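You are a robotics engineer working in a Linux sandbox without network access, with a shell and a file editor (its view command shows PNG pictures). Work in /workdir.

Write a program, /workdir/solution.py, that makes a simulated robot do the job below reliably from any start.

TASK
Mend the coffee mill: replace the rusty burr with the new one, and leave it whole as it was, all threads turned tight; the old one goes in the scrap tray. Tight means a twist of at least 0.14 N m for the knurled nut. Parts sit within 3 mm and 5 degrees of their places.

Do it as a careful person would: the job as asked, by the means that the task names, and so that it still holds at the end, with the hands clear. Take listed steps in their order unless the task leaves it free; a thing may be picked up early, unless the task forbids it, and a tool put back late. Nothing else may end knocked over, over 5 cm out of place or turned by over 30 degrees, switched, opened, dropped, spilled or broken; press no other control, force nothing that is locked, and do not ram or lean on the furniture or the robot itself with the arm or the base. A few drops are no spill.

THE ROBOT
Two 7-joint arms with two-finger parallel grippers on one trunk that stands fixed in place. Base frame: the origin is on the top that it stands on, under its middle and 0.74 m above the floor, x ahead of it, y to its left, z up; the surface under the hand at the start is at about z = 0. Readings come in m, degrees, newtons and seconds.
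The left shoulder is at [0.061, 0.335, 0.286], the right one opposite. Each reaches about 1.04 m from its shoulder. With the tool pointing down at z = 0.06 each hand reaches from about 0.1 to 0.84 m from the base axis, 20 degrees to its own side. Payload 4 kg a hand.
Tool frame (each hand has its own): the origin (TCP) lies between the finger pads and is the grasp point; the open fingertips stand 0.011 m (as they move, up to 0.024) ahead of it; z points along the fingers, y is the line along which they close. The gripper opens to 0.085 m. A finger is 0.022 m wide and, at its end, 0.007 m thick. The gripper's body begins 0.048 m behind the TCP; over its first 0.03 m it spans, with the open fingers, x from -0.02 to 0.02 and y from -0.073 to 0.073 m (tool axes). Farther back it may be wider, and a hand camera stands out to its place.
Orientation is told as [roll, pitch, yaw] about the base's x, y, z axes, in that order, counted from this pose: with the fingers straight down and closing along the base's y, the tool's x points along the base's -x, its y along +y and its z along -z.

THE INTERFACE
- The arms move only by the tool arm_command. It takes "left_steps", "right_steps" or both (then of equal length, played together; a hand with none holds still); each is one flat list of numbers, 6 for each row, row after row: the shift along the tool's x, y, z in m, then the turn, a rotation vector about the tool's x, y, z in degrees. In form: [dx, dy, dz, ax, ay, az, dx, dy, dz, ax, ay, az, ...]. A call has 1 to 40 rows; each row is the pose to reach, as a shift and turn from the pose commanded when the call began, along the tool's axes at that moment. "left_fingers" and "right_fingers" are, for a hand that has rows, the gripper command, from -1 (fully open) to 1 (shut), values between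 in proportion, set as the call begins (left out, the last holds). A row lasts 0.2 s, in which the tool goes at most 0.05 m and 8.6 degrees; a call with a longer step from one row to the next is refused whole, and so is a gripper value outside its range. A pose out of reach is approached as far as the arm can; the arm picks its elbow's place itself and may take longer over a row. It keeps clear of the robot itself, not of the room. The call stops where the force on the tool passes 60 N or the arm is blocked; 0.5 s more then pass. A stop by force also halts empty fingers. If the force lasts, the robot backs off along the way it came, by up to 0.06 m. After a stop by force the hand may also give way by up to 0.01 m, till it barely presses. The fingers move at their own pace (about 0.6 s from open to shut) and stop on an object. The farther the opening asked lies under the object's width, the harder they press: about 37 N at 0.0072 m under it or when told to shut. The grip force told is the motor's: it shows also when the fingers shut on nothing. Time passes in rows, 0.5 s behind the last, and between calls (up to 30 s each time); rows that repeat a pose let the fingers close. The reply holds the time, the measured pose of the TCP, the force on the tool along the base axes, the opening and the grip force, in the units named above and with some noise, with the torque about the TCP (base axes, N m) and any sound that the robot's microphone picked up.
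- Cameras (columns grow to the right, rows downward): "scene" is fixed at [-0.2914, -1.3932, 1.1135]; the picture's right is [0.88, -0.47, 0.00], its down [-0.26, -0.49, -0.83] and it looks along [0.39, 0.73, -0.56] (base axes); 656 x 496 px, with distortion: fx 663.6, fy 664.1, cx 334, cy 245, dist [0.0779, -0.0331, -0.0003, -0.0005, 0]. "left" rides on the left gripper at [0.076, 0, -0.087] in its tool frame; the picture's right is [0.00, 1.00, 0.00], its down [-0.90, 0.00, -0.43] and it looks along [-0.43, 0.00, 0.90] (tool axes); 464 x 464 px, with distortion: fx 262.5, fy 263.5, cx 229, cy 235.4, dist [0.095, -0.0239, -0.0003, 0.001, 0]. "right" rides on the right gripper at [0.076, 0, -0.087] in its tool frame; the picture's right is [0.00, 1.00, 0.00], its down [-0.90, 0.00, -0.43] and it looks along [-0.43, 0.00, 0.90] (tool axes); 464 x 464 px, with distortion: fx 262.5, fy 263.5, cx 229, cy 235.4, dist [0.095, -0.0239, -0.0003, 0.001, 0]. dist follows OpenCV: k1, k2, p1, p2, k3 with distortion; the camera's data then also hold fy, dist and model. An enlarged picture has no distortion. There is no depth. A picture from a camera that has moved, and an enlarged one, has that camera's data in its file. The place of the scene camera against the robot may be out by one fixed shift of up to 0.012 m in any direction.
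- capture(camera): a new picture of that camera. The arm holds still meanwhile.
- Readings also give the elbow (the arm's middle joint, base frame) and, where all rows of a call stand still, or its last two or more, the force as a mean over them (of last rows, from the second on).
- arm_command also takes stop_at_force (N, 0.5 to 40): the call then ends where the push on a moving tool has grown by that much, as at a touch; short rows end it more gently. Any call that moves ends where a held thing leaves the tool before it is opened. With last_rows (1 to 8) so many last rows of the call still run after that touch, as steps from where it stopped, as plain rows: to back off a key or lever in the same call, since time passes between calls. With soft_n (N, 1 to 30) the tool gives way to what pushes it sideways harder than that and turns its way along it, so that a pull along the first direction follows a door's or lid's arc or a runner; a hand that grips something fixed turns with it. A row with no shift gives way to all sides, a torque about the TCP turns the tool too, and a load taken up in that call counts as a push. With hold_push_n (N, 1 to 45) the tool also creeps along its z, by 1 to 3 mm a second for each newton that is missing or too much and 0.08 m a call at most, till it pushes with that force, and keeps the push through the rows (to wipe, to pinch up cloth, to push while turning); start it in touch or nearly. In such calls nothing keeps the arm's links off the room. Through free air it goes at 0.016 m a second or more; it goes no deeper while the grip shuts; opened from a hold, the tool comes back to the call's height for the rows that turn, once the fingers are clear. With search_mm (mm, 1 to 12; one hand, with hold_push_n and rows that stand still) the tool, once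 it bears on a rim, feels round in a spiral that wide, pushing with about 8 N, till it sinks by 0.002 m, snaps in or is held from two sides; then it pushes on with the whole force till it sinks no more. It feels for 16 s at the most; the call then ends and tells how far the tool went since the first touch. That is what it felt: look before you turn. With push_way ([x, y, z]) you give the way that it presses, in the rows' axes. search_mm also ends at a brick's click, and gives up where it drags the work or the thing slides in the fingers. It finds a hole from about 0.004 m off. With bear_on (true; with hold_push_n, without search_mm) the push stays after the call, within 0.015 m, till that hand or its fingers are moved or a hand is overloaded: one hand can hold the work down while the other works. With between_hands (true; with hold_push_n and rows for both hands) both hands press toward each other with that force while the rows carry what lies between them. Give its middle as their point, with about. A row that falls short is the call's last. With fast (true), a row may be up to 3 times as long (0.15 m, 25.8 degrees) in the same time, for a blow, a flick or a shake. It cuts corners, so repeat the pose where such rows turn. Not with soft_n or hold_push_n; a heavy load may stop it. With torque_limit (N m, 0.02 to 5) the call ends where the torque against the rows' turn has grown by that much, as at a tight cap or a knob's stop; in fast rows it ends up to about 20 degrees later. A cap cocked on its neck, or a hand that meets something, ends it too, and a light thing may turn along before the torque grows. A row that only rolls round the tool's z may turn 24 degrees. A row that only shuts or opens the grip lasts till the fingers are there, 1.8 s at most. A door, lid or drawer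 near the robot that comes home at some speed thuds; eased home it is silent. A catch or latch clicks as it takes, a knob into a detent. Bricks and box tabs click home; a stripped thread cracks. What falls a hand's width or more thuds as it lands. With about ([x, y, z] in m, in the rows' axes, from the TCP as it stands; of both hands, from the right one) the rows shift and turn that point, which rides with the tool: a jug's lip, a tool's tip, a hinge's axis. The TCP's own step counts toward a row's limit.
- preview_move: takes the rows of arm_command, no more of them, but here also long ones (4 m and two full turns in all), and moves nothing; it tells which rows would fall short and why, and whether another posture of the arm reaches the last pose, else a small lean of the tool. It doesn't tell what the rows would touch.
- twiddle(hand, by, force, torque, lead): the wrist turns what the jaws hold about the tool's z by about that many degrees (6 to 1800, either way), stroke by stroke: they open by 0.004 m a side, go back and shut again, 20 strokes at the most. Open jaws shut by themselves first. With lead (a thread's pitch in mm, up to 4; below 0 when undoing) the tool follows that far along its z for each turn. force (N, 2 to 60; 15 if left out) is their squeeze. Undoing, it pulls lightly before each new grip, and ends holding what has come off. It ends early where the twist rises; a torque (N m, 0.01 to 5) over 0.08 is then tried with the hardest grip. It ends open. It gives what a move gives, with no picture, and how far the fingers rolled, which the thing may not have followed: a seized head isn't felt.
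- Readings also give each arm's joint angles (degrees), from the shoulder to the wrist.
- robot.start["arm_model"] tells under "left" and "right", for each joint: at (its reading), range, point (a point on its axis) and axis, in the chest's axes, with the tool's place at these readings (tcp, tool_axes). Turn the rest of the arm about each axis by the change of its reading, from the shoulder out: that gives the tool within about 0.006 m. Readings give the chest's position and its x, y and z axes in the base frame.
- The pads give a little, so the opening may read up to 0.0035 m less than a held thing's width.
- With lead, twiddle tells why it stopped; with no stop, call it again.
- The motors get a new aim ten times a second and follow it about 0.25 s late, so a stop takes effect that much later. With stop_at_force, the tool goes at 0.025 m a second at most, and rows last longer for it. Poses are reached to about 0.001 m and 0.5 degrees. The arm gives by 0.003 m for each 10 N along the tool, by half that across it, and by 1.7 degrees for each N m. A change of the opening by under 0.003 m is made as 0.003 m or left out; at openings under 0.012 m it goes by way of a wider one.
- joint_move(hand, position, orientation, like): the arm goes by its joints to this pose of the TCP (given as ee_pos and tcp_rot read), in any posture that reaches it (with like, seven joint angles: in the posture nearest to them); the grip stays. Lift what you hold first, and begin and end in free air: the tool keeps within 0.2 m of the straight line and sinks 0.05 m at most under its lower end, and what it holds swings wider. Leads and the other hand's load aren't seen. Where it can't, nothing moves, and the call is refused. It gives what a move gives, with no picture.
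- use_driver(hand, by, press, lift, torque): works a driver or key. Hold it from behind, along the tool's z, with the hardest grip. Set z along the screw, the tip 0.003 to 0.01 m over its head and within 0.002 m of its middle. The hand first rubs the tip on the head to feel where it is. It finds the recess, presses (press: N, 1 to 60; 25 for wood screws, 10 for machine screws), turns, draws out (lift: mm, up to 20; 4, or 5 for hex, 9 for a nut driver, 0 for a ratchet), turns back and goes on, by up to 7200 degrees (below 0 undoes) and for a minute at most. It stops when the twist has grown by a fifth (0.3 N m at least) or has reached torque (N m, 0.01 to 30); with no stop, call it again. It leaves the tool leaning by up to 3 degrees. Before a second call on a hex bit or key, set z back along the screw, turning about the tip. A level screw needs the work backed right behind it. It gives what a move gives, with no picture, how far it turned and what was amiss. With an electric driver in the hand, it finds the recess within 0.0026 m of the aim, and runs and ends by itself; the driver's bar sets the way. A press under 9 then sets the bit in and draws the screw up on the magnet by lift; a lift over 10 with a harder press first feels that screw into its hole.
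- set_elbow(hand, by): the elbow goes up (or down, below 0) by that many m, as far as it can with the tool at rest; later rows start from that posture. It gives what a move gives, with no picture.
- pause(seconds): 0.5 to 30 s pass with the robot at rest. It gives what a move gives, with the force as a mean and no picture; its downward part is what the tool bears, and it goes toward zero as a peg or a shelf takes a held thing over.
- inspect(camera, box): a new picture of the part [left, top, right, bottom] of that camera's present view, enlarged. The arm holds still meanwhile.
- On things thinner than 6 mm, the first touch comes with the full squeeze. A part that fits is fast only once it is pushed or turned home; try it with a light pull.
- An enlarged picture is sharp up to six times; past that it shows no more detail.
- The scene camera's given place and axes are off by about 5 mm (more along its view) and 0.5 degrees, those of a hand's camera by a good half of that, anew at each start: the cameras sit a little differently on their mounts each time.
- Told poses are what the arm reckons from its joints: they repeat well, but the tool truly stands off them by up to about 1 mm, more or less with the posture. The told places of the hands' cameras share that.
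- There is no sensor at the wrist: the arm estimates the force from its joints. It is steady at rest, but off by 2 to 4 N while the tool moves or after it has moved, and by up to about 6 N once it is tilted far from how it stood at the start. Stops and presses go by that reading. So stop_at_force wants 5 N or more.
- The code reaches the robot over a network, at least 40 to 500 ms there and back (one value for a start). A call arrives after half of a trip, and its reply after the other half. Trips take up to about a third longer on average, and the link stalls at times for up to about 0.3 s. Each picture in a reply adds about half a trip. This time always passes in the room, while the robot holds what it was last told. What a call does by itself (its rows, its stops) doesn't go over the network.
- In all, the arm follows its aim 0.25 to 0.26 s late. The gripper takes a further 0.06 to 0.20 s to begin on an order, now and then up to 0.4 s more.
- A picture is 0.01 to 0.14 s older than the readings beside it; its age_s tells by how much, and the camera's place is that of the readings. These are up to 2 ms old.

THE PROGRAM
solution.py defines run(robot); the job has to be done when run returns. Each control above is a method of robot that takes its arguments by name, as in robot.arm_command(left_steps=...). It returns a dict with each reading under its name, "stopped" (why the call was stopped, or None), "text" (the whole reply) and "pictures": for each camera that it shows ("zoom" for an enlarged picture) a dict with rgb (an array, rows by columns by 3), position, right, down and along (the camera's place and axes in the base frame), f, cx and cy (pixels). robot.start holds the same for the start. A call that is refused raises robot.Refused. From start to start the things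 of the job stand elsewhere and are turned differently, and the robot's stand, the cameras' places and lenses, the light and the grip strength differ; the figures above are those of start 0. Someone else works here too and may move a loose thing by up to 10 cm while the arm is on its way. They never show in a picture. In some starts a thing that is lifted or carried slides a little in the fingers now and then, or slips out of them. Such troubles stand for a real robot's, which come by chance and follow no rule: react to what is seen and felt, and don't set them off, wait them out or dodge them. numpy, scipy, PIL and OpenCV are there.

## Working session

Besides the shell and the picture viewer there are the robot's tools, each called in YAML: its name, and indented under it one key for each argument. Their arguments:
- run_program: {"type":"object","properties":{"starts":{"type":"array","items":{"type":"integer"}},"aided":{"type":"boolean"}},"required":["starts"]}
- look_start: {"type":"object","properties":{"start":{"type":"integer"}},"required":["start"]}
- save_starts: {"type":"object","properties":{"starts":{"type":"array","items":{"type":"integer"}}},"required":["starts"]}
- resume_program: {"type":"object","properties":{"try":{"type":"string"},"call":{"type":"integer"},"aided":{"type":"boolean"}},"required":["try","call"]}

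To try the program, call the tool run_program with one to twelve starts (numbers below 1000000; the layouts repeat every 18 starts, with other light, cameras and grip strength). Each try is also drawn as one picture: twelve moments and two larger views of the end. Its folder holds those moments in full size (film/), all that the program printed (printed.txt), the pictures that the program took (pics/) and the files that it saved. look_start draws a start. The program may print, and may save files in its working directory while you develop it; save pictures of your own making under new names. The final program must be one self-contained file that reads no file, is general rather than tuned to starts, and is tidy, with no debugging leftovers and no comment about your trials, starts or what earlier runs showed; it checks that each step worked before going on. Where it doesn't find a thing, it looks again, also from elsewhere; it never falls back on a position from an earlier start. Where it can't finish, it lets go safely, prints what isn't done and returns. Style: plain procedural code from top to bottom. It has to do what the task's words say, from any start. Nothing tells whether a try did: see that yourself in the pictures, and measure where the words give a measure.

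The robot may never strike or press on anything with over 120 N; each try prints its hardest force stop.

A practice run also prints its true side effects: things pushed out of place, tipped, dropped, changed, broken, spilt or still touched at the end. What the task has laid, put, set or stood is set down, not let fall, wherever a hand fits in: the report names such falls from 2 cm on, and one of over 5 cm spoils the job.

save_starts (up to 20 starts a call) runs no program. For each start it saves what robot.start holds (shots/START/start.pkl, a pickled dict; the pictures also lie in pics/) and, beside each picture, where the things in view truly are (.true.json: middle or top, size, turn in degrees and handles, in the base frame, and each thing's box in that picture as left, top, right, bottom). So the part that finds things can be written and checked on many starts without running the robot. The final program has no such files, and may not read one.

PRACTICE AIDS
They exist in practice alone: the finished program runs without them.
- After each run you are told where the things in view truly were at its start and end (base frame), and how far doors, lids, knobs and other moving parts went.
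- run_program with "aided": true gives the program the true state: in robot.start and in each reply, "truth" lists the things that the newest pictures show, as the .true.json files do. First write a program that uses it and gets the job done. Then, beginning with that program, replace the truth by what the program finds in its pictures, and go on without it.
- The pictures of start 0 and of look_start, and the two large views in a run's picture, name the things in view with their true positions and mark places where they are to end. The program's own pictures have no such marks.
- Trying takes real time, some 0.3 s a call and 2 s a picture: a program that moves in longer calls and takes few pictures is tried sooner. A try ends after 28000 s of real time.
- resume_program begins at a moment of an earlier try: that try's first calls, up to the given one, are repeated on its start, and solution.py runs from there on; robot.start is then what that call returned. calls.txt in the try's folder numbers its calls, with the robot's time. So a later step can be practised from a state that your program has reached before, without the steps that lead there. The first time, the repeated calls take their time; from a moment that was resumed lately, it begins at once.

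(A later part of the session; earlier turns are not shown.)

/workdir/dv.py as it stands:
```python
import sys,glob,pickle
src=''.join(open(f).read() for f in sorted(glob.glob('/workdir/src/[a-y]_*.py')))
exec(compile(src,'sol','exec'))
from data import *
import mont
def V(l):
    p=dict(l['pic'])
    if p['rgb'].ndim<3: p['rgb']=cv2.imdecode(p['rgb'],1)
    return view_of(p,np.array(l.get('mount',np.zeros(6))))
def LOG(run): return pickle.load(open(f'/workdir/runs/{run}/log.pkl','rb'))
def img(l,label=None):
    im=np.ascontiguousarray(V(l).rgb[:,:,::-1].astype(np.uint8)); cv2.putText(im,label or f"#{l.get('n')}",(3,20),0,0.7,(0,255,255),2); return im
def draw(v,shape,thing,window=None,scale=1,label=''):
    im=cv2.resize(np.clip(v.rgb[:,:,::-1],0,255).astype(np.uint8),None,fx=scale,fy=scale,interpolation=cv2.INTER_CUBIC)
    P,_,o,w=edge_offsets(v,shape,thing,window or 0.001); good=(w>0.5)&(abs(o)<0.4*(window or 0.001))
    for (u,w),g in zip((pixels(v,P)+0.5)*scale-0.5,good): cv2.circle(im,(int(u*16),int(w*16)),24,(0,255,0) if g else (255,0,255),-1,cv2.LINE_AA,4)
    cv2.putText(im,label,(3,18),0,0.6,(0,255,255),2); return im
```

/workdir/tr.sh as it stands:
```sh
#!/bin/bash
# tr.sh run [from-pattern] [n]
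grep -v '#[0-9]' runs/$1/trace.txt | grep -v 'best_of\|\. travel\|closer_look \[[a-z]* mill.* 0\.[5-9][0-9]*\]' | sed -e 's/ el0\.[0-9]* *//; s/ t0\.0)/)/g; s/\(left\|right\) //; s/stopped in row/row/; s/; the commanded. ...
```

run_program:
  starts: [48,49,50,51,52,53,54,55,56,57,58,59]
  aided: false

```text
start 48: the program ran to its end; ended at 713 s after 490 calls; force stops 0; side effects: none; picture: runs/051_start48/film.png
truly, at the start (base frame, m): coffee mill middle [0.503, -0.3, 0.103], turned 94.0 degrees; grounds drawer middle [0.521, -0.299, 0.044], turned 94.0 degrees; new burr middle [0.173, -0.227, 0.041], turned 99.0 degrees; copper hopper middle [0.503, -0.3, 0.144], turned 94.0 degrees; mill crank middle [0.501, -0.257, 0.201], turned 94.0 degrees; knurled nut middle [0.503, -0.3, 0.205], turned 94.0 degrees; rusty burr middle [0.503, -0.3, 0.154], turned 94.0 degrees; leaflet middle [0.361, 0.021, 0.133], turned 42.0 degrees
truly, at the end (base frame, m): coffee mill middle [0.504, -0.3, 0.103], turned 94.0 degrees; grounds drawer middle [0.522, -0.299, 0.044], turned 94.0 degrees; new burr middle [0.504, -0.301, 0.154], turned -177.0 degrees; copper hopper middle [0.504, -0.301, 0.144], turned 97.0 degrees; mill crank middle [0.503, -0.257, 0.201], turned 92.0 degrees; knurled nut middle [0.504, -0.3, 0.205], turned -18.0 degrees; handmill scrap top [0.028, 0.156, 0.004], turned 125.0 degrees
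The mill is mended; its nut took a twist of 0.39 N m.

start 49: the program ran to its end; ended at 683 s after 405 calls; force stops 0; side effects: none; picture: runs/051_start49/film.png
truly, at the start (base frame, m): coffee mill middle [0.228, -0.067, 0.103], turned -92.0 degrees; grounds drawer middle [0.21, -0.066, 0.044], turned -92.0 degrees; new burr middle [0.281, 0.076, 0.041], turned 91.0 degrees; copper hopper middle [0.228, -0.067, 0.144], turned -92.0 degrees; mill crank middle [0.226, -0.111, 0.201], turned -92.0 degrees; knurled nut middle [0.228, -0.067, 0.205], turned -92.0 degrees; rusty burr middle [0.228, -0.067, 0.154], turned -92.0 degrees; handmill scrap top [0.79, -0.13, 0.004], turned -10.0 degrees; leaflet middle [0.47, -0.254, 0.133], turned -82.0 degrees; stoneware weight middle [0.345, 0.253, 0.013], turned -90.0 degrees; screw lid middle [0.255, 0.325, 0.022], turned -90.0 degrees; press grid middle [0.36, 0.34, 0.016], turned -90.0 degrees
truly, at the end (base frame, m): coffee mill middle [0.228, -0.067, 0.103], turned -92.0 degrees; grounds drawer middle [0.21, -0.066, 0.044], turned -92.0 degrees; new burr middle [0.227, -0.067, 0.154], turned 89.0 degrees; copper hopper middle [0.228, -0.067, 0.144], turned -91.0 degrees; mill crank middle [0.226, -0.11, 0.201], turned -93.0 degrees; knurled nut middle [0.228, -0.067, 0.205], turned 123.0 degrees; rusty burr middle [0.79, -0.129, 0.045], turned -83.0 degrees; handmill scrap top [0.79, -0.13, 0.004], turned -10.0 degrees
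The mill is mended; its nut took a twist of 0.27 N m.

start 50: the program ran to its end; ended at 684 s after 435 calls; force stops 0; side effects: none; picture: runs/051_start50/film.png
truly, at the start (base frame, m): coffee mill middle [0.428, 0.258, 0.103], turned -141.0 degrees; grounds drawer middle [0.416, 0.272, 0.044], turned -141.0 degrees; new burr middle [0.623, 0.195, 0.041], turned -164.0 degrees; copper hopper middle [0.428, 0.258, 0.144], turned -141.0 degrees; mill crank middle [0.393, 0.231, 0.201], turned -141.0 degrees; knurled nut middle [0.428, 0.258, 0.205], turned -141.0 degrees; rusty burr middle [0.428, 0.258, 0.154], turned -141.0 degrees; leaflet middle [0.304, -0.142, 0.133], turned 179.0 degrees
truly, at the end (base frame, m): coffee mill middle [0.427, 0.258, 0.103], turned -141.0 degrees; grounds drawer middle [0.416, 0.272, 0.044], turned -141.0 degrees; new burr middle [0.427, 0.258, 0.154], turned -139.0 degrees; copper hopper middle [0.427, 0.258, 0.144], turned -140.0 degrees; mill crank middle [0.394, 0.23, 0.201], turned -141.0 degrees; knurled nut middle [0.427, 0.258, 0.205], turned -4.0 degrees; rusty burr middle [0.319, -0.341, 0.045], turned -139.0 degrees; handmill scrap top [0.32, -0.34, 0.004], turned -100.0 degrees
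The mill is mended; its nut took a twist of 0.66 N m.

start 51: the program ran to its end; ended at 774 s after 451 calls; force stops 0; side effects: none; picture: runs/051_start51/film.png
truly, at the start (base frame, m): coffee mill middle [0.167, -0.009, 0.103], turned -126.0 degrees; grounds drawer middle [0.153, 0.001, 0.044], turned -126.0 degrees; new burr middle [0.324, 0.116, 0.041], turned -56.0 degrees; copper hopper middle [0.167, -0.009, 0.144], turned -126.0 degrees; mill crank middle [0.142, -0.045, 0.201], turned -126.0 degrees; knurled nut middle [0.167, -0.009, 0.205], turned -126.0 degrees; rusty burr middle [0.167, -0.009, 0.154], turned -126.0 degrees; handmill scrap top [0.79, -0.03, 0.004], turned -10.0 degrees; leaflet middle [0.44, -0.211, 0.133], turned -88.0 degrees; stoneware weight middle [0.345, 0.353, 0.013], turned -90.0 degrees
truly, at the end (base frame, m): coffee mill middle [0.167, -0.009, 0.103], turned -126.0 degrees; grounds drawer middle [0.153, 0.001, 0.044], turned -126.0 degrees; new burr middle [0.168, -0.01, 0.154], turned -36.0 degrees; copper hopper middle [0.167, -0.009, 0.144], turned -125.0 degrees; mill crank middle [0.141, -0.044, 0.201], turned -128.0 degrees; knurled nut middle [0.167, -0.009, 0.205], turned -1.0 degrees; rusty burr middle [0.791, -0.03, 0.045], turned -128.0 degrees; handmill scrap top [0.79, -0.03, 0.004], turned -10.0 degrees
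The mill is mended; its nut took a twist of 0.47 N m.

start 52: the program ran to its end; ended at 793 s after 458 calls; force stops 0; side effects: none; picture: runs/051_start52/film.png
truly, at the start (base frame, m): coffee mill middle [0.136, -0.145, 0.103], turned -56.0 degrees; grounds drawer middle [0.122, -0.155, 0.044], turned -56.0 degrees; new burr middle [0.325, -0.099, 0.041], turned -65.0 degrees; copper hopper middle [0.136, -0.145, 0.144], turned -56.0 degrees; mill crank middle [0.161, -0.182, 0.201], turned -56.0 degrees; knurled nut middle [0.136, -0.145, 0.205], turned -56.0 degrees; rusty burr middle [0.136, -0.145, 0.154], turned -56.0 degrees
truly, at the end (base frame, m): coffee mill middle [0.137, -0.145, 0.103], turned -56.0 degrees; grounds drawer middle [0.122, -0.155, 0.044], turned -56.0 degrees; new burr middle [0.136, -0.145, 0.154], turned -55.0 degrees; copper hopper middle [0.136, -0.145, 0.144], turned -55.0 degrees; mill crank middle [0.16, -0.181, 0.201], turned -57.0 degrees; knurled nut middle [0.137, -0.145, 0.205], turned 178.0 degrees; rusty burr middle [0.791, -0.23, 0.045], turned -23.0 degrees
The mill is mended; its nut took a twist of 0.57 N m.

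start 53: the program ran to its end; ended at 753 s after 460 calls; force stops 0; side effects: none; picture: runs/051_start53/film.png
truly, at the start (base frame, m): coffee mill middle [0.2, 0.031, 0.103], turned -106.0 degrees; grounds drawer middle [0.183, 0.036, 0.044], turned -106.0 degrees; new burr middle [0.36, 0.103, 0.041], turned -166.0 degrees; copper hopper middle [0.2, 0.031, 0.144], turned -106.0 degrees; mill crank middle [0.188, -0.011, 0.201], turned -106.0 degrees; knurled nut middle [0.2, 0.031, 0.205], turned -106.0 degrees; rusty burr middle [0.2, 0.031, 0.154], turned -106.0 degrees; handmill scrap top [0.79, -0.03, 0.004], turned -10.0 degrees; leaflet middle [0.499, -0.175, 0.133], turned -90.0 degrees
truly, at the end (base frame, m): coffee mill middle [0.2, 0.032, 0.103], turned -106.0 degrees; grounds drawer middle [0.183, 0.037, 0.044], turned -106.0 degrees; new burr middle [0.2, 0.032, 0.154], turned 167.0 degrees; copper hopper middle [0.201, 0.032, 0.144], turned -105.0 degrees; mill crank middle [0.189, -0.01, 0.201], turned -105.0 degrees; knurled nut middle [0.2, 0.032, 0.205], turned 48.0 degrees
The mill is mended; its nut took a twist of 0.33 N m.

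start 54: the program ran to its end; ended at 669 s after 377 calls; force stops 0; side effects: none; picture: runs/051_start54/film.png
truly, at the start (base frame, m): coffee mill middle [0.306, -0.003, 0.103], turned -112.0 degrees; grounds drawer middle [0.289, 0.004, 0.044], turned -112.0 degrees; new burr middle [0.2, 0.155, 0.041], turned -74.0 degrees; copper hopper middle [0.306, -0.003, 0.144], turned -112.0 degrees; mill crank middle [0.29, -0.043, 0.201], turned -112.0 degrees; knurled nut middle [0.306, -0.003, 0.205], turned -112.0 degrees; rusty burr middle [0.306, -0.003, 0.154], turned -112.0 degrees; handmill scrap top [0.79, -0.13, 0.004], turned -10.0 degrees; stoneware weight middle [0.345, 0.253, 0.013], turned -90.0 degrees; leaflet middle [0.537, -0.244, 0.133], turned -85.0 degrees; screw lid middle [0.255, 0.325, 0.022], turned -90.0 degrees; press grid middle [0.36, 0.34, 0.016], turned -90.0 degrees
truly, at the end (base frame, m): coffee mill middle [0.306, -0.002, 0.103], turned -112.0 degrees; grounds drawer middle [0.29, 0.004, 0.044], turned -112.0 degrees; new burr middle [0.307, -0.002, 0.154], turned -111.0 degrees; copper hopper middle [0.307, -0.002, 0.144], turned -109.0 degrees; mill crank middle [0.29, -0.042, 0.201], turned -113.0 degrees; knurled nut middle [0.306, -0.002, 0.205], turned -79.0 degrees
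The mill is mended; its nut took a twist of 0.47 N m.

start 55: the program ran to its end; ended at 673 s after 470 calls; force stops 0; side effects: none; picture: runs/051_start55/film.png
truly, at the start (base frame, m): coffee mill middle [0.311, 0.001, 0.103], turned -82.0 degrees; grounds drawer middle [0.293, -0.001, 0.044], turned -82.0 degrees; new burr middle [0.24, 0.166, 0.041], turned 53.0 degrees; copper hopper middle [0.311, 0.001, 0.144], turned -82.0 degrees; mill crank middle [0.317, -0.042, 0.201], turned -82.0 degrees; knurled nut middle [0.311, 0.001, 0.205], turned -82.0 degrees; rusty burr middle [0.311, 0.001, 0.154], turned -82.0 degrees; handmill scrap top [0.79, -0.13, 0.004], turned -10.0 degrees; leaflet middle [0.564, -0.207, 0.133], turned -100.0 degrees; stoneware weight middle [0.345, 0.253, 0.013], turned -90.0 degrees; screw lid middle [0.255, 0.325, 0.022], turned -90.0 degrees; press grid middle [0.36, 0.34, 0.016], turned -90.0 degrees
truly, at the end (base frame, m): coffee mill middle [0.311, 0.001, 0.103], turned -82.0 degrees; grounds drawer middle [0.293, -0.001, 0.044], turned -82.0 degrees; new burr middle [0.311, 0.002, 0.154], turned 10.0 degrees; copper hopper middle [0.311, 0.002, 0.144], turned -87.0 degrees; mill crank middle [0.317, -0.041, 0.201], turned -82.0 degrees; knurled nut middle [0.311, 0.001, 0.205], turned 171.0 degrees; rusty burr middle [0.79, -0.13, 0.045], turned -73.0 degrees; handmill scrap top [0.79, -0.13, 0.004], turned -10.0 degrees
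The hopper is not in the fingers; looking for it.
  from [309   2 160] call 141
  search hopper up [310   1 112] 
The mill is mended; its nut took a twist of 0.50 N m.

start 56: the program ran to its end; ended at 712 s after 415 calls; force stops 0; side effects: none; picture: runs/051_start56/film.png
truly, at the start (base frame, m): coffee mill middle [0.145, 0.098, 0.103], turned -79.0 degrees; grounds drawer middle [0.127, 0.095, 0.044], turned -79.0 degrees; new burr middle [0.312, 0.032, 0.041], turned 2.0 degrees; copper hopper middle [0.145, 0.098, 0.144], turned -79.0 degrees; mill crank middle [0.154, 0.055, 0.201], turned -79.0 degrees; knurled nut middle [0.145, 0.098, 0.205], turned -79.0 degrees; rusty burr middle [0.145, 0.098, 0.154], turned -79.0 degrees; handmill scrap top [0.79, -0.03, 0.004], turned -10.0 degrees; leaflet middle [0.491, -0.152, 0.133], turned -96.0 degrees
truly, at the end (base frame, m): coffee mill middle [0.145, 0.098, 0.103], turned -79.0 degrees; grounds drawer middle [0.127, 0.095, 0.044], turned -79.0 degrees; new burr middle [0.145, 0.099, 0.154], turned 14.0 degrees; copper hopper middle [0.145, 0.099, 0.144], turned -77.0 degrees; mill crank middle [0.155, 0.056, 0.201], turned -77.0 degrees; knurled nut middle [0.145, 0.098, 0.205], turned 152.0 degrees; rusty burr middle [0.79, -0.03, 0.045], turned -97.0 degrees
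The mill is mended; its nut took a twist of 0.39 N m.

start 57: the program ran to its end; ended at 2303 s after 1369 calls; force stops 0; side effects: none; picture: runs/051_start57/film.png
truly, at the start (base frame, m): coffee mill middle [0.272, -0.058, 0.103], turned -58.0 degrees; grounds drawer middle [0.257, -0.068, 0.044], turned -58.0 degrees; new burr middle [0.18, 0.166, 0.041], turned 15.0 degrees; copper hopper middle [0.272, -0.058, 0.144], turned -58.0 degrees; mill crank middle [0.296, -0.095, 0.201], turned -58.0 degrees; knurled nut middle [0.272, -0.058, 0.205], turned -58.0 degrees; rusty burr middle [0.272, -0.058, 0.154], turned -58.0 degrees; leaflet middle [0.529, -0.084, 0.133], turned -94.0 degrees; stoneware weight middle [0.345, 0.353, 0.013], turned -90.0 degrees
truly, at the end (base frame, m): coffee mill middle [0.273, -0.058, 0.103], turned -58.0 degrees; grounds drawer middle [0.257, -0.068, 0.044], turned -58.0 degrees; new burr middle [0.273, -0.058, 0.154], turned 32.0 degrees; copper hopper middle [0.273, -0.058, 0.144], turned -59.0 degrees; mill crank middle [0.295, -0.095, 0.175], turned -60.0 degrees; knurled nut middle [0.273, -0.058, 0.205], turned 138.0 degrees; rusty burr middle [0.789, -0.029, 0.045], turned -64.0 degrees
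truly, parts that move: red mailer left inner wall turns from 90 (shut) to 0 (open) degrees: 0 at the start, 0 to 0 on the way, 0 at the end; red mailer left lid wing turns from 90 (shut) to 0 (open) degrees: 0 at the start, 0 to 0 on the way, 0 at the end; red mailer left back ear turns from 90 (shut) to 0 (open) degrees: 0 at the start, 0 to 0 on the way, 0 at the end; red mailer left wall top turns from 90 (shut) to 0 (open) degrees: 0 at the start, 0 to 0 on the way, 0 at the end
The rusty burr is not in the fingers; looking for it.
  from [526 239 195] call 166
  search rusty burr up [533 247   0] 
The crank is not in the fingers; looking for it.
  from [318  49 194] call 294
  search crank 1 [313 125   0] 
The crank is not in the fingers; looking for it.
  from [313 125   0] call 549
  search crank up [200 135   0] 
The mill is mended; its nut took a twist of 0.39 N m.

start 58: the program ran to its end; ended at 688 s after 388 calls; force stops 0; side effects: none; picture: runs/051_start58/film.png
truly, at the start (base frame, m): coffee mill middle [0.161, 0.084, 0.103], turned -123.0 degrees; grounds drawer middle [0.146, 0.094, 0.044], turned -123.0 degrees; new burr middle [0.299, -0.022, 0.041], turned -102.0 degrees; copper hopper middle [0.161, 0.084, 0.144], turned -123.0 degrees; mill crank middle [0.138, 0.047, 0.201], turned -123.0 degrees; knurled nut middle [0.161, 0.084, 0.205], turned -123.0 degrees; rusty burr middle [0.161, 0.084, 0.154], turned -123.0 degrees; handmill scrap top [0.79, -0.03, 0.004], turned -10.0 degrees; leaflet middle [0.471, -0.127, 0.133], turned -90.0 degrees; stoneware weight middle [0.345, 0.353, 0.013], turned -90.0 degrees
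truly, at the end (base frame, m): coffee mill middle [0.161, 0.084, 0.103], turned -123.0 degrees; grounds drawer middle [0.146, 0.094, 0.044], turned -123.0 degrees; new burr middle [0.161, 0.084, 0.154], turned -123.0 degrees; copper hopper middle [0.16, 0.084, 0.144], turned -123.0 degrees; mill crank middle [0.136, 0.048, 0.201], turned -124.0 degrees; knurled nut middle [0.161, 0.084, 0.205], turned 22.0 degrees; rusty burr middle [0.79, -0.029, 0.045], turned -151.0 degrees
The mill is mended; its nut took a twist of 0.42 N m.

start 59: the program ran to its end; ended at 856 s after 437 calls; force stops 0; side effects: none; picture: runs/051_start59/film.png
truly, at the start (base frame, m): coffee mill middle [0.626, 0.467, 0.103], turned 153.0 degrees; grounds drawer middle [0.634, 0.483, 0.044], turned 153.0 degrees; new burr middle [0.791, 0.491, 0.041], turned 40.0 degrees; copper hopper middle [0.626, 0.467, 0.144], turned 153.0 degrees; mill crank middle [0.587, 0.487, 0.201], turned 153.0 degrees; knurled nut middle [0.626, 0.467, 0.205], turned 153.0 degrees; rusty burr middle [0.626, 0.467, 0.154], turned 153.0 degrees; handmill scrap top [0.233, 0.064, 0.004], turned -145.0 degrees; leaflet middle [0.363, 0.237, 0.133], turned 140.0 degrees; orange t-shirt middle [0.512, -0.168, 0.036], its own corners (two of the hem, then the upper outer ends) [[0.459, -0.227, 0.005], [0.505, -0.171, 0.005], [0.616, -0.203, 0.005], [0.419, -0.153, 0.005]], the middle of its top edge [0.588, -0.125, 0.009], 20% lying open; enamel basin middle [0.516, -0.177, 0.04], turned -45.0 degrees; red mailer left inner wall middle [0.387, -0.543, 0.002], turned to 0.0 degrees (shut 90.0, open 0.0)
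truly, at the end (base frame, m): coffee mill middle [0.626, 0.467, 0.103], turned 153.0 degrees; grounds drawer middle [0.634, 0.483, 0.044], turned 153.0 degrees; new burr middle [0.626, 0.467, 0.154], turned 76.0 degrees; copper hopper middle [0.661, 0.291, 0.038], turned -115.0 degrees; mill crank middle [0.549, 0.32, 0.019], turned 140.0 degrees; knurled nut middle [0.491, 0.58, 0.009], turned 46.0 degrees
truly, parts that move: red mailer left inner wall turns from 90 (shut) to 0 (open) degrees: 0 at the start, 0 to 0 on the way, 0 at the end
The hopper is not in the fingers; looking for it.
  from [710 280  40] call 217
  search hopper lost [710 280   0] 
Stopped: the hopper is nowhere to be seen. Not done: find the hopper again; put on the hopper; put on the crank; put on the nut and turn it tight; check the mill.
```

```bash
cd /workdir && ./tr.sh 051_start57 "SLIP crank" 150 | grep -v 'stroke\|hold \[' | cut -c1-190 | head -130
```

```text
SLIP crank P(317.9,49.2,193.9 y-67.3)  t=495.2 l T(317.9,49.2,219.9 y113 l0.0) F[1.2, 0.9, 1.4] o0.0 g25.9row 7 (hand): the held thing left the tool
STATE 296 ('find_again', ('crank',))
> is_on_spindle [crank]
< is_on_spindle  -> False  t=518.0 l T(232.2,-79.2,340.2 y-152 l0.2) F[0.2, 0.7, 1.2] o0.0851 g0.0
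best_rest [0.318, 0.049, 0.0] -> 0.0000 None
. newly_covered [crank ] -> [[0.311, 0.085, 0.0] [0.312, 0.164, 0.0] [0.361, -0.011, 0.0]]  t=558.2 l T(312.9,-36.7,340.6 y28 l0.2) F[-1.5, -0.4, 1.3] o0.0851 g0.1
best_rest [0.311, 0.085, 0.0] -> 0.4561 P(313.3,124.9,0.0 y-104.5)
best_rest [0.361, -0.011, 0.0] -> 0.0000 None
best_rest [0.312, 0.164, 0.0] -> 0.4029 P(323.5,124.3,0.0 y-102.4)
. newly_covered [crank ] -> [[0.219, 0.027, 0.0] [0.311, 0.084, 0.0] [0.311, 0.165, 0.0]]  t=645.9 l T(251.4,-18.3,340.1 y119 l0.2) F[-0.3, 0.9, 1.6] o0.0851 g0.1
best_rest [0.219, 0.027, 0.0] -> 0.0000 None
. newly_covered [crank ] -> [[0.305, 0.081, 0.0] [0.309, 0.163, 0.0]]  t=675.3 l T(346.1,169.4,499.9 y150 l10.0) F[0.3, -1.0, 1.7] o0.0851 g0.1
. newly_covered [crank ] -> [[0.307, 0.083, 0.0] [0.31, 0.16, 0.0]]  t=684.0 l T(365.2,90.3,368.1 y-0 l0.3) F[0.7, 0.3, 0.4] o0.0851 g0.1
. newly_covered [crank ] -> [[0.047, 0.257, 0.0] [0.309, 0.086, 0.0] [0.311, 0.165, 0.0]]  t=699.8 r T(234.3,-33.1,339.7 y143 l0.2) F[-0.4, -0.8, -1.5] o0.0419 g0.1
best_rest [0.047, 0.257, 0.0] -> 0.0000 None
. newly_covered [crank ] -> [[-0.021, -0.171, 0.0] [0.221, -0.25, 0.0] [0.311, 0.081, 0.0] [0.311, 0.153, 0.0]]  t=747.8 r T(174.3,115.8,339.7 y-104 l0.4) F[-1.2, -1.1, -
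best_rest [0.221, -0.25, 0.0] -> 0.0000 None
best_rest [-0.021, -0.171, 0.0] -> 0.0000 None
. newly_covered [crank ] -> [[0.312, 0.085, 0.0] [0.313, 0.161, 0.0]]  t=807.2 r T(305.0,-87.5,340.0 y-37 l0.6) F[-1.3, -0.9, -0.8] o0.0851 g0.3
. newly_covered [crank ] -> [[0.182, -0.107, 0.0] [0.308, 0.084, 0.0] [0.305, 0.148, 0.0]]  t=822.4 l T(234.8,-79.8,340.3 y-152 l0.4) F[-1.7, 0.1, 1.7] o0.0851 g0.1
best_rest [0.182, -0.107, 0.0] -> 0.3986 P(193.9,-38.7,0.0 y-60.4)
. newly_covered [crank ] -> [[0.309, 0.085, 0.0] [0.315, 0.177, 0.0]]  t=862.5 r T(346.5,-169.5,499.6 y-150 l10.2) F[0.2, -0.3, -0.1] o0.0851 g0.0
. newly_covered [crank ] -> []  t=865.5 r T(242.7,-96.0,339.1 y-127 l0.2) F[0.3, -1.1, -0.1] o0.0851 g0.1
. newly_covered [crank ] -> [[0.922, 0.27, 0.0]]  t=876.0 l T(631.7,149.4,479.3 y162 l35.1) F[-0.1, -0.6, 1.6] o0.0851 g0.2
best_rest [0.922, 0.27, 0.0] -> 0.0000 None
. newly_covered [crank ] -> [[1.057, -0.448, 0.0] [1.118, -0.448, 0.0]]  t=911.8 r T(632.6,-148.8,479.8 y-162 l34.9) F[0.9, 0.1, 0.6] o0.0851 g0.0
best_rest [1.057, -0.448, 0.0] -> 0.0000 None
best_rest [1.118, -0.448, 0.0] -> 0.0000 None
. newly_covered [crank ] -> [[0.912, 0.29, 0.0]]  t=969.7 r T(739.1,-51.8,346.5 y-157 l23.1) F[0.5, -0.5, 1.6] o0.0851 g0.2
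best_rest [0.912, 0.29, 0.0] -> 0.0000 None
. newly_covered [crank ] -> []  t=1006.4 l T(559.1,567.6,480.8 y-155 l30.2) F[0.6, -1.3, 0.2] o0.0851 g0.0
. newly_covered [crank ] -> []  t=1011.7 r T(559.6,-566.2,480.2 y155 l29.9) F[-0.2, -1.0, 0.0] o0.0851 g0.1
. newly_covered [crank ] -> []  t=1015.9 l T(169.9,741.0,480.1 y-105 l20.3) F[0.4, 0.6, 1.6] o0.0851 g0.0
. newly_covered [crank ] -> []  t=1018.4 r T(168.7,-740.4,480.2 y105 l20.0) F[1.5, -2.4, -0.4] o0.0851 g0.0
> take_off [nut]
  > grasp [nut]
    . closer_look [nut P(290.6,119.5,0.0 y0.0)] -> [P(290.0,119.5,0.0 y0.0) 0.4453]  
    . closer_look [nut P(314.6,79.5,0.0 y0.0)] -> [P(313.4,80.6,0.0 y0.0) 0.3907]  
    . closer_look [nut P(282.6,119.5,0.0 y0.0)] -> [P(289.9,119.5,0.0 y0.0) 0.4246]  
    . closer_look [nut P(306.6,169.5,0.0 y0.0)] -> [P(306.6,168.9,0.0 y0.0) 0.2067]  
    . closer_look [nut P(276.6,91.5,0.0 y0.0)] -> [P(277.2,93.1,0.0 y0.0) 0.1755]  
    . closer_look [nut P(290.0,119.5,0.0 y0.0)] -> [P(290.4,119.7,0.0 y0.0) 0.5454]  
    . closer_look [nut P(316.0,77.5,0.0 y0.0)] -> [P(315.9,77.7,0.0 y0.0) 0.3194]  
    . closer_look [nut P(282.0,121.5,0.0 y0.0)] -> [P(290.4,119.7,0.0 y0.0) 0.5593]  
    . closer_look [nut P(308.0,169.5,0.0 y0.0)] -> [P(314.9,167.9,0.0 y0.0) 0.1919]  
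    . closer_look [nut P(276.0,91.5,0.0 y0.0)] -> [P(276.5,92.5,0.0 y0.0) 0.1164]  
    . lower [T(290.4,119.7,26.0 y-100 l0.0)] -> -0.0008  t=1032.3 r T(290.4,119.3,25.2 y-100 l0.2) F[-1.4, -0.9, 0.0] o0.0461 g0.1
  < grasp  -> None  t=1033.4 r T(290.3,119.6,27.2 y-100 l0.3) F[-1.3, 0.2, 1.0] o0.0275 g31.8
  > park []
    . carry [P(170.0,80.0,40.0 y0.0)] -> True  t=1038.0 r T(169.8,80.0,66.1 y-100 l0.2) F[0.3, -0.8, -2.3] o0.0275 g32.0
      stop: row 6 (hand): the force on the tool changed by as much as was asked
      stop: row 2 (hand): the force on the tool changed by as much as was asked
    . lower [T(170.0,80.0,23.0 y-100 l0.0)] -> 0.0040  t=1042.5 r T(170.3,79.5,27.0 y-100 l0.4) F[1.2, -2.4, 0.5] o0.0275 g31.7
    . release [0.0000] -> None  t=1045.0 r T(169.9,80.1,102.7 y-100 l0.4) F[0.8, -0.5, -1.1] o0.0461 g0.1
    . closer_look [nut P(170.4,79.3,0.0 y0.3)] -> [P(170.8,79.0,0.0 y0.3) 0.4205]  
    . closer_look [nut P(200.4,137.3,0.0 y0.0)] -> [P(200.2,136.6,0.0 y0.3) 0.2548]  
    . closer_look [nut P(158.4,45.3,0.0 y0.0)] -> [P(158.2,45.3,0.0 y0.3) 0.2031]  
    . closer_look [nut P(162.4,107.3,0.0 y0.0)] -> [P(164.1,107.1,0.0 y0.3) 0.1369]  
    . closer_look [nut P(170.4,79.3,0.0 y0.0)] -> [P(170.8,78.9,0.0 y0.3) 0.4062]  
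  < park  -> None  t=1045.0 r T(169.9,80.1,102.7 y-100 l0.4) F[0.8, -0.5, -1.1] o0.0461 g0.1
< take_off  -> None  t=1045.0 r T(169.9,80.1,102.7 y-100 l0.4) F[0.8, -0.5, -1.1] o0.0461 g0.1
STATE 538 ('turn_over', ('crank',))
> turn_over [crank]
  > lay_handy [crank]
    > grasp [crank]
      . closer_look [crank P(313.3,124.9,0.0 y-104.5)] -> [P(313.2,125.2,0.0 y-104.6) 0.0015]  
      . closer_look [crank P(313.3,124.9,0.0 y-104.5)] -> [P(313.6,124.6,0.0 y-104.0) 0.0056]  
      . closer_look [crank P(313.3,124.9,0.0 y-104.5)] -> [P(313.7,125.1,0.0 y-104.6) 0.0021]  
      . closer_look [crank P(313.3,124.9,0.0 y-104.5)] -> [P(312.6,125.9,0.0 y-104.2) 0.0021]  
      Traceback (most recent call last):
  File "solution.py", line 1721, in g
    try: r=f(*a,**k)
           ~^^^^^^^^
  File "solution.py", line 1142, in grasp
    if not reach_for(job, name):
           ~~~~~~~~~^^^^^^^^^^^
  File "solution.py", line 1123, in reach_for
    if not find(job, name):
           ~~~~^^^^^^^^^^^
  File "solution.py", line 951, in find
    raise Lost(name)
<run_path>.Lost: crank

      ! grasp Lost('crank')
    ! lay_handy Lost('crank')
  ! turn_over Lost('crank')
SLIP crank P(313.3,124.9,0.0 y-104.5)  t=1078.8 r T(352.6,103.2,339.6 y-29 l0.1) F[-0.1, -1.3, 0.3] o0.0461 g0.2None
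STATE 551 ('find_again', ('crank',))
> is_on_spindle [crank]
< is_on_spindle  -> False  t=1104.4 r T(307.1,-85.6,339.8 y-38 l0.2) F[-0.7, -1.5, -1.1] o0.0851 g0.0
best_rest [0.313, 0.125, 0.0] -> 0.0000 None
. newly_covered [crank ] -> [[0.15, 0.054, 0.0] [0.188, 0.125, 0.0]]  t=1145.2 l T(346.4,169.6,499.8 y150 l10.3) F[-1.3, 0.3, 0.7] o0.0851 g0.0
best_rest [0.188, 0.125, 0.0] -> 0.5250 P(199.6,134.9,0.0 y-118.1)
STATE 587 ('put_back', ('crank',))
> put_back [crank]
  . closer_look [new burr P(272.4,-57.5,113.0 y16.4)] -> [P(272.5,-58.0,113.0 y16.3) 0.9562]  
  > grasp [crank [[[0.273, -0.058, 0.183]] arr]]
    . closer_look [crank P(199.6,134.9,0.0 y-118.1)] -> [P(199.6,135.0,0.0 y-118.7) 0.6669]  
    . closer_look [crank P(199.6,135.0,0.0 y-118.7)] -> [P(200.4,135.8,0.0 y-119.2) 0.6144]  
    . closer_look [crank P(201.6,135.0,0.0 y-119.2)] -> [P(200.4,135.8,0.0 y-116.8) 0.5969]  
    . closer_look [crank P(147.6,35.0,0.0 y62.8)] -> [P(149.1,35.8,0.0 y62.4) 0.2768]  
    . closer_look [crank P(155.6,51.0,0.0 y62.8)] -> [P(158.1,60.0,0.0 y61.1) 0.2486]  
    . closer_look [crank P(199.6,-3.0,0.0 y81.1)] -> [P(199.6,-3.0,0.0 y81.1) 0.0000]  
    . lower [T(200.4,135.8,26.0 y-119 l0.0)] -> -0.0008  t=1196.2 r T(200.9,135.0,25.2 y-119 l0.1) F[0.1, -1.3, 0.4] o0.0419 g0.1
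  < grasp  -> None  t=1197.3 r T(200.5,135.1,25.1 y-119 l0.1) F[-0.1, -1.3, 0.6] o0.0239 g32.0
  > put_on [360 0.1830]
    . carry [P(273.0,-57.7,251.0 y-60.1)] -> True  t=1202.8 r T(272.9,-58.0,277.1 y-60 l0.1) F[-0.7, 0.2, -2.5] o0.0239 g32.0
      stop: row 7 (hand): the force on the tool changed by as much as was asked
      stop: row 3 (hand): the force on the tool changed by as much as was asked
    . lower [T(272.6,-57.6,208.0 y-74 l0.0)] -> 0.0106  t=1207.6 r T(273.2,-56.6,218.6 y-74 l0.1) F[0.1, 0.1, 0.7] o0.0239 g31.6
      stop: row 3 (hand): it sank and bears again, or is held from two sides
      stop: row 2 (hand): the force on the tool changed by as much as was asked
    . lower [T(271.0,-55.6,208.0 y-74 l0.0)] -> 0.0050  t=1213.8 r T(270.9,-55.3,213.0 y-74 l0.2) F[0.4, -0.6, 1.2] o0.0239 g31.3
      stop: row 3 (hand): it sank and bears again, or is held from two sides
      stop: row 2 (hand): the force on the tool changed by as much as was asked
    . lower [T(271.0,-54.3,208.0 y-74 l0.0)] -> 0.0051  t=1222.0 r T(271.2,-54.2,213.1 y-74 l0.1) F[-0.4, -0.8, -0.1] o0.0239 g32.3
      stop: row 3 (hand): it sank and bears again, or is held from two sides
    . carry [P(272.6,-57.6,251.0 y-60.2)] -> True  t=1230.7 r T(274.1,-57.4,276.9 y-60 l0.1) F[0.1, -1.5, -2.6] o0.0239 g31.7
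      stop: row 8 (hand): the force on the tool changed by as much as was asked
      stop: row 3 (hand): the force on the tool changed by as much as was asked
    . lower [T(272.7,-57.6,208.0 y-74 l0.0)] -> 0.0105  t=1235.8 r T(272.6,-56.7,218.5 y-74 l0.3) F[-0.4, -1.8, -0.1] o0.0239 g32.0
      stop: row 3 (hand): it sank and bears again, or is held from two sides
      stop: row 2 (hand): the force on the tool changed by as much as was asked
    . lower [T(271.2,-55.6,208.0 y-74 l0.0)] -> 0.0047  t=1239.4 r T(271.2,-55.6,212.7 y-74 l0.5) F[0.1, -1.7, -0.6] o0.0239 g31.5
      stop: row 3 (hand): it sank and bears again, or is held from two sides
      stop: row 2 (hand): the force on the tool changed by as much as was asked
    . lower [T(270.5,-55.1,208.0 y-74 l0.0)] -> 0.0052  t=1247.8 r T(271.1,-54.7,213.2 y-74 l0.3) F[-0.6, -1.3, -1.1] o0.0239 g31.9
      stop: row 3 (hand): it sank and bears again, or is held from two sides
    . carry [P(272.7,-57.6,251.0 y-60.2)] -> True  t=1261.0 r T(272.4,-57.5,276.7 y-60 l0.1) F[-0.3, 0.1, -1.6] o0.0239 g31.8
    > park []
```

View /workdir/runs/051_start57/film.png

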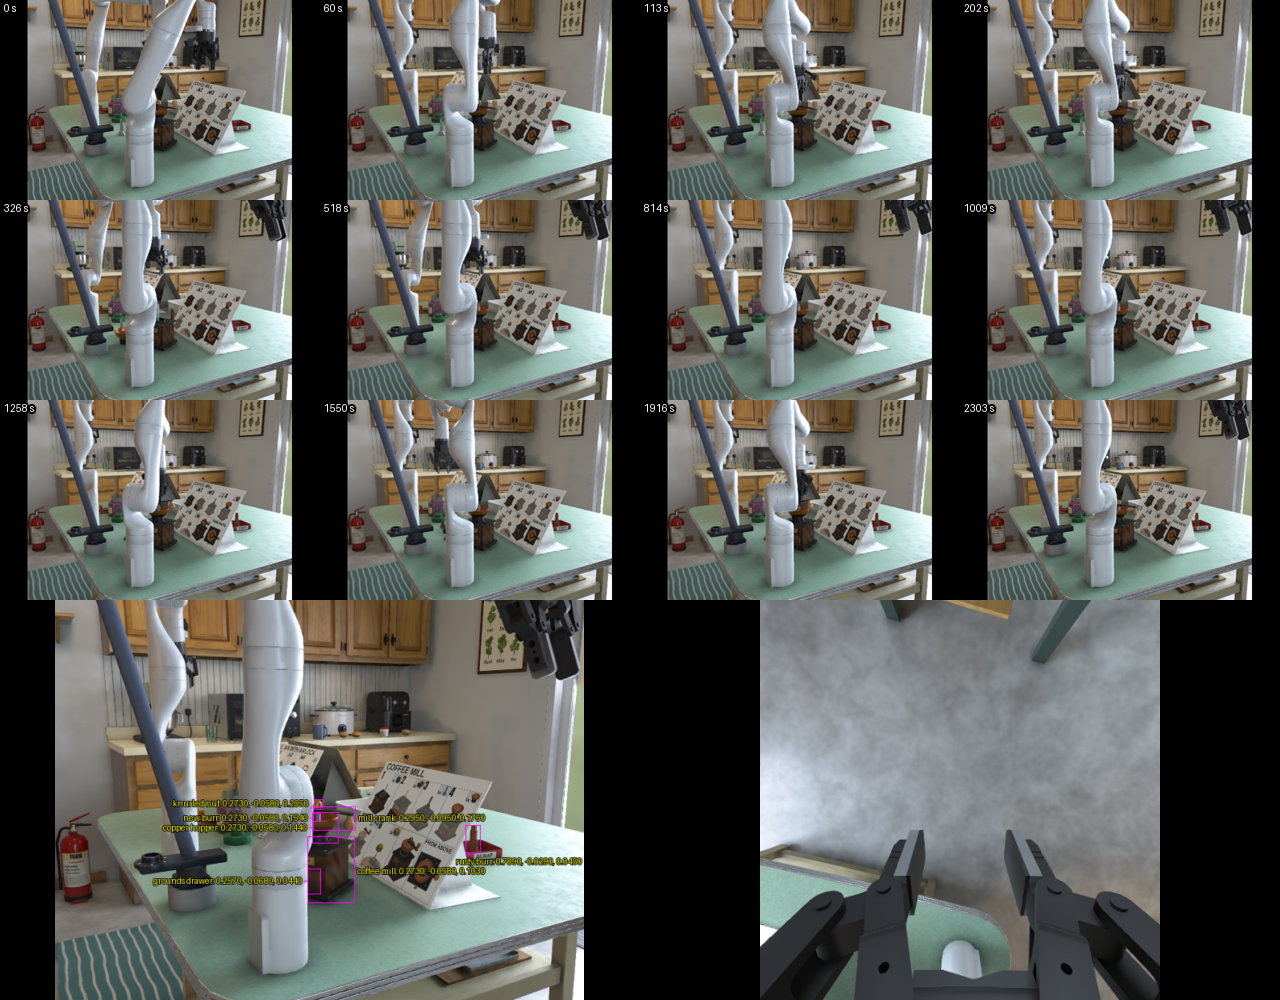

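```bash
cd /workdir && cat t15.py; grep -n '#[0-9]\|best_rest\|SLIP\|STATE\|take_off\|grasp' runs/051_start57/trace.txt | sed -n '/SLIP crank/,$p' | awk '{printf "%s | ", substr($0,index($0,":")+1,70)} /best_rest|STATE/{print ""}' | sed 's/  */ /g' | cut -c1-330 | head -60
```

```text
# show logged pictures: run:n,n ...
from dv import *
ims=[]
for spec in sys.argv[1:]:
    run,idx=spec.split(':'); L=LOG(run); ims+=[img(L[int(i)],run[4:]+' '+i) for i in idx.split(',')]
mont.mont(ims,'my/a.png',min(len(ims),4),330)
SLIP crank P(317.9,49.2,193.9 y-67.3 t0.0) t=495.2 l T(317.9,49.2,219 | STATE 296 ('find_again', ('crank',)) | 
 #104 capture | #105 inspect | #106 capture | #107 inspect | #108 capture | #109 inspect | #110 inspect | #111 capture | #112 inspect | #113 capture | #114 inspect | #115 capture | #116 inspect | best_rest [0.318, 0.049, 0.0] -> 0.0000 None | 
 #117 capture | #118 capture | #119 inspect | #120 capture | #121 inspect | #122 capture | #123 inspect | best_rest [0.311, 0.085, 0.0] -> 0.4561 P(313.3,124.9,0.0 y-104.5 t0.0 | 
 #124 capture | #125 inspect | #126 capture | #127 inspect | #128 capture | #129 inspect | best_rest [0.361, -0.011, 0.0] -> 0.0000 None | 
 #130 capture | #131 inspect | #132 capture | #133 inspect | #134 capture | #135 inspect | best_rest [0.312, 0.164, 0.0] -> 0.4029 P(323.5,124.3,0.0 y-102.4 t0.0 | 
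 #136 capture | #137 capture | #138 inspect | #139 capture | #140 inspect | #141 capture | #142 inspect | best_rest [0.219, 0.027, 0.0] -> 0.0000 None | 
 #143 capture | #144 capture | #145 capture | #146 capture | #147 inspect | #148 capture | #149 inspect | best_rest [0.047, 0.257, 0.0] -> 0.0000 None | 
 #150 capture | #151 capture | #152 inspect | #153 capture | #154 inspect | #155 capture | #156 inspect | best_rest [0.221, -0.25, 0.0] -> 0.0000 None | 
 #157 capture | #158 inspect | #159 capture | #160 inspect | #161 capture | #162 inspect | best_rest [-0.021, -0.171, 0.0] -> 0.0000 None | 
 #163 capture | #164 capture | #165 capture | #166 inspect | #167 capture | #168 inspect | #169 capture | #170 inspect | best_rest [0.182, -0.107, 0.0] -> 0.3986 P(193.9,-38.7,0.0 y-60.4 t0.0 | 
 #171 capture | #172 capture | #173 capture | #174 capture | #175 inspect | #176 capture | #177 inspect | #178 capture | #179 inspect | best_rest [0.922, 0.27, 0.0] -> 0.0000 None | 
 #180 capture | #181 capture | #182 inspect | #183 capture | #184 inspect | #185 capture | #186 inspect | best_rest [1.057, -0.448, 0.0] -> 0.0000 None | 
 #187 capture | #188 inspect | #189 capture | #190 inspect | #191 capture | #192 inspect | best_rest [1.118, -0.448, 0.0] -> 0.0000 None | 
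 #193 capture | #194 capture | #195 inspect | #196 capture | #197 inspect | #198 capture | #199 inspect | best_rest [0.912, 0.29, 0.0] -> 0.0000 None | 
 #200 capture | #201 capture | #202 capture | #203 capture | > take_off [nut] | > grasp [nut] | #204 capture | #205 inspect | #206 capture | #207 inspect | #208 inspect | #209 inspect | #210 inspect | #211 inspect | #212 capture | #213 inspect | #214 inspect | #215 inspect | #216 inspect | < grasp -> None t=1033.4 r T(290.3,119.
 > grasp [crank] | #225 capture | #226 inspect | #227 inspect | #228 inspect | #229 inspect | File "solution.py", line 1142, in grasp | ! grasp Lost('crank') | SLIP crank P(313.3,124.9,0.0 y-104.5 t0.0) t=1078.8 r T(352.6,103.2,3 | STATE 551 ('find_again', ('crank',)) | 
 #230 capture | #231 inspect | #232 capture | #233 inspect | #234 capture | #235 inspect | #236 inspect | #237 capture | #238 inspect | #239 capture | #240 inspect | #241 capture | #242 inspect | best_rest [0.313, 0.125, 0.0] -> 0.0000 None | 
 #243 capture | #244 capture | #245 inspect | #246 capture | #247 inspect | #248 capture | #249 inspect | best_rest [0.188, 0.125, 0.0] -> 0.5250 P(199.6,134.9,0.0 y-118.1 t0.0 | 
STATE 587 ('put_back', ('crank',)) | 
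 #250 inspect | #251 inspect | > grasp [crank [[[0.273, -0.058, 0.183]] arr]] | #252 capture | #253 inspect | #254 inspect | #255 capture | #256 inspect | #257 inspect | #258 inspect | #259 inspect | < grasp -> None t=1197.3 r T(200.5,135.1,25.1 y-119 l0.1) F[-0.1, | #260 inspect | #261 inspect | #262 inspect | #263 inspect | #2
 #275 inspect | #276 inspect | > grasp [crank [[[0.273, -0.058, 0.183]] arr]] | #277 capture | #278 inspect | #279 capture | #280 inspect | #281 inspect | #282 inspect | #283 inspect | #284 inspect | #285 capture | #286 inspect | #287 inspect | #288 inspect | #289 inspect | < grasp -> None t=1298.7 r T(249.5,159.7,25.2 y-179 l0.
 #305 inspect | #306 inspect | > grasp [crank [[[0.273, -0.058, 0.183]] arr]] | #307 capture | #308 inspect | #309 capture | #310 inspect | #311 inspect | #312 capture | #313 inspect | #314 inspect | #315 inspect | #316 inspect | < grasp -> None t=1345.3 r T(207.4,200.9,25.8 y-120 l0.1) F[-0.2, | #317 inspect | #318 inspect | #3
 #346 inspect | #347 inspect | > grasp [crank [[[0.273, -0.058, 0.183]] arr]] | #348 capture | #349 inspect | #350 capture | #351 inspect | #352 inspect | #353 inspect | #354 inspect | #355 inspect | #356 capture | #357 inspect | #358 inspect | #359 inspect | < grasp -> None t=1459.1 r T(253.8,144.8,25.5 y-161 l0.2) F[0.4, - | #
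 #390 inspect | #391 inspect | > grasp [crank [[[0.273, -0.058, 0.183]] arr]] | #392 capture | #393 inspect | #394 inspect | #395 capture | #396 inspect | #397 inspect | #398 inspect | #399 inspect | < grasp -> None t=1568.0 r T(203.3,180.2,26.1 y-100 l0.2) F[1.0, - | #400 inspect | #401 inspect | #402 capture | #403 inspect | #
 #430 inspect | #431 inspect | > grasp [crank [[[0.273, -0.058, 0.183]] arr]] | #432 capture | #433 inspect | #434 capture | #435 inspect | #436 inspect | #437 inspect | #438 inspect | #439 inspect | #440 capture | #441 inspect | #442 inspect | #443 inspect | < grasp -> None t=1680.3 r T(252.8,145.1,25.2 y-161 l0.0) F[0.4, - | #
 #468 inspect | #469 inspect | > grasp [crank [[[0.273, -0.058, 0.183]] arr]] | #470 capture | #471 inspect | #472 inspect | #473 capture | #474 inspect | #475 inspect | #476 inspect | #477 inspect | < grasp -> None t=1761.7 r T(202.9,175.1,25.5 y-99 l0.1) F[1.1, 0. | #478 inspect | #479 inspect | #480 capture | #481 inspect | #
 #507 inspect | #508 inspect | > grasp [crank [[[0.273, -0.058, 0.183]] arr]] | #509 capture | #510 inspect | #511 capture | #512 inspect | #513 inspect | #514 inspect | #515 inspect | #516 inspect | #517 capture | #518 inspect | #519 inspect | #520 inspect | < grasp -> None t=1886.8 r T(251.9,146.6,26.2 y-163 l0.2) F[-0.5, | #5
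 #551 inspect | #552 inspect | > grasp [crank [[[0.273, -0.058, 0.183]] arr]] | #553 capture | #554 inspect | #555 inspect | #556 capture | #557 inspect | #558 inspect | #559 inspect | #560 inspect | < grasp -> None t=2001.0 r T(202.1,175.9,25.3 y-101 l0.1) F[0.5, - | #561 inspect | #562 inspect | #563 capture | #564 inspect | #
 > grasp [nut [arr arr]] | #580 capture | #581 inspect | #582 capture | #583 inspect | #584 inspect | #585 inspect | < grasp -> None t=2086.7 r T(171.3,78.8,26.4 y-110 l0.4) F[0.3, -1 | #586 inspect | #587 inspect | #588 inspect | #589 inspect | STATE 1351 ('check_mill', ()) | 
 #590 inspect | #591 capture | #592 inspect | #593 inspect | #594 inspect | #595 inspect | #596 inspect | #597 inspect | #598 inspect | #599 capture | #600 inspect | #601 inspect | #602 inspect | #603 inspect | #604 inspect | #605 inspect | 
```

```bash
cd /workdir && python t15.py 051_start57:118,119,121,123,209,227,245,247,249,253,260,591
```

```text
(no output)
```

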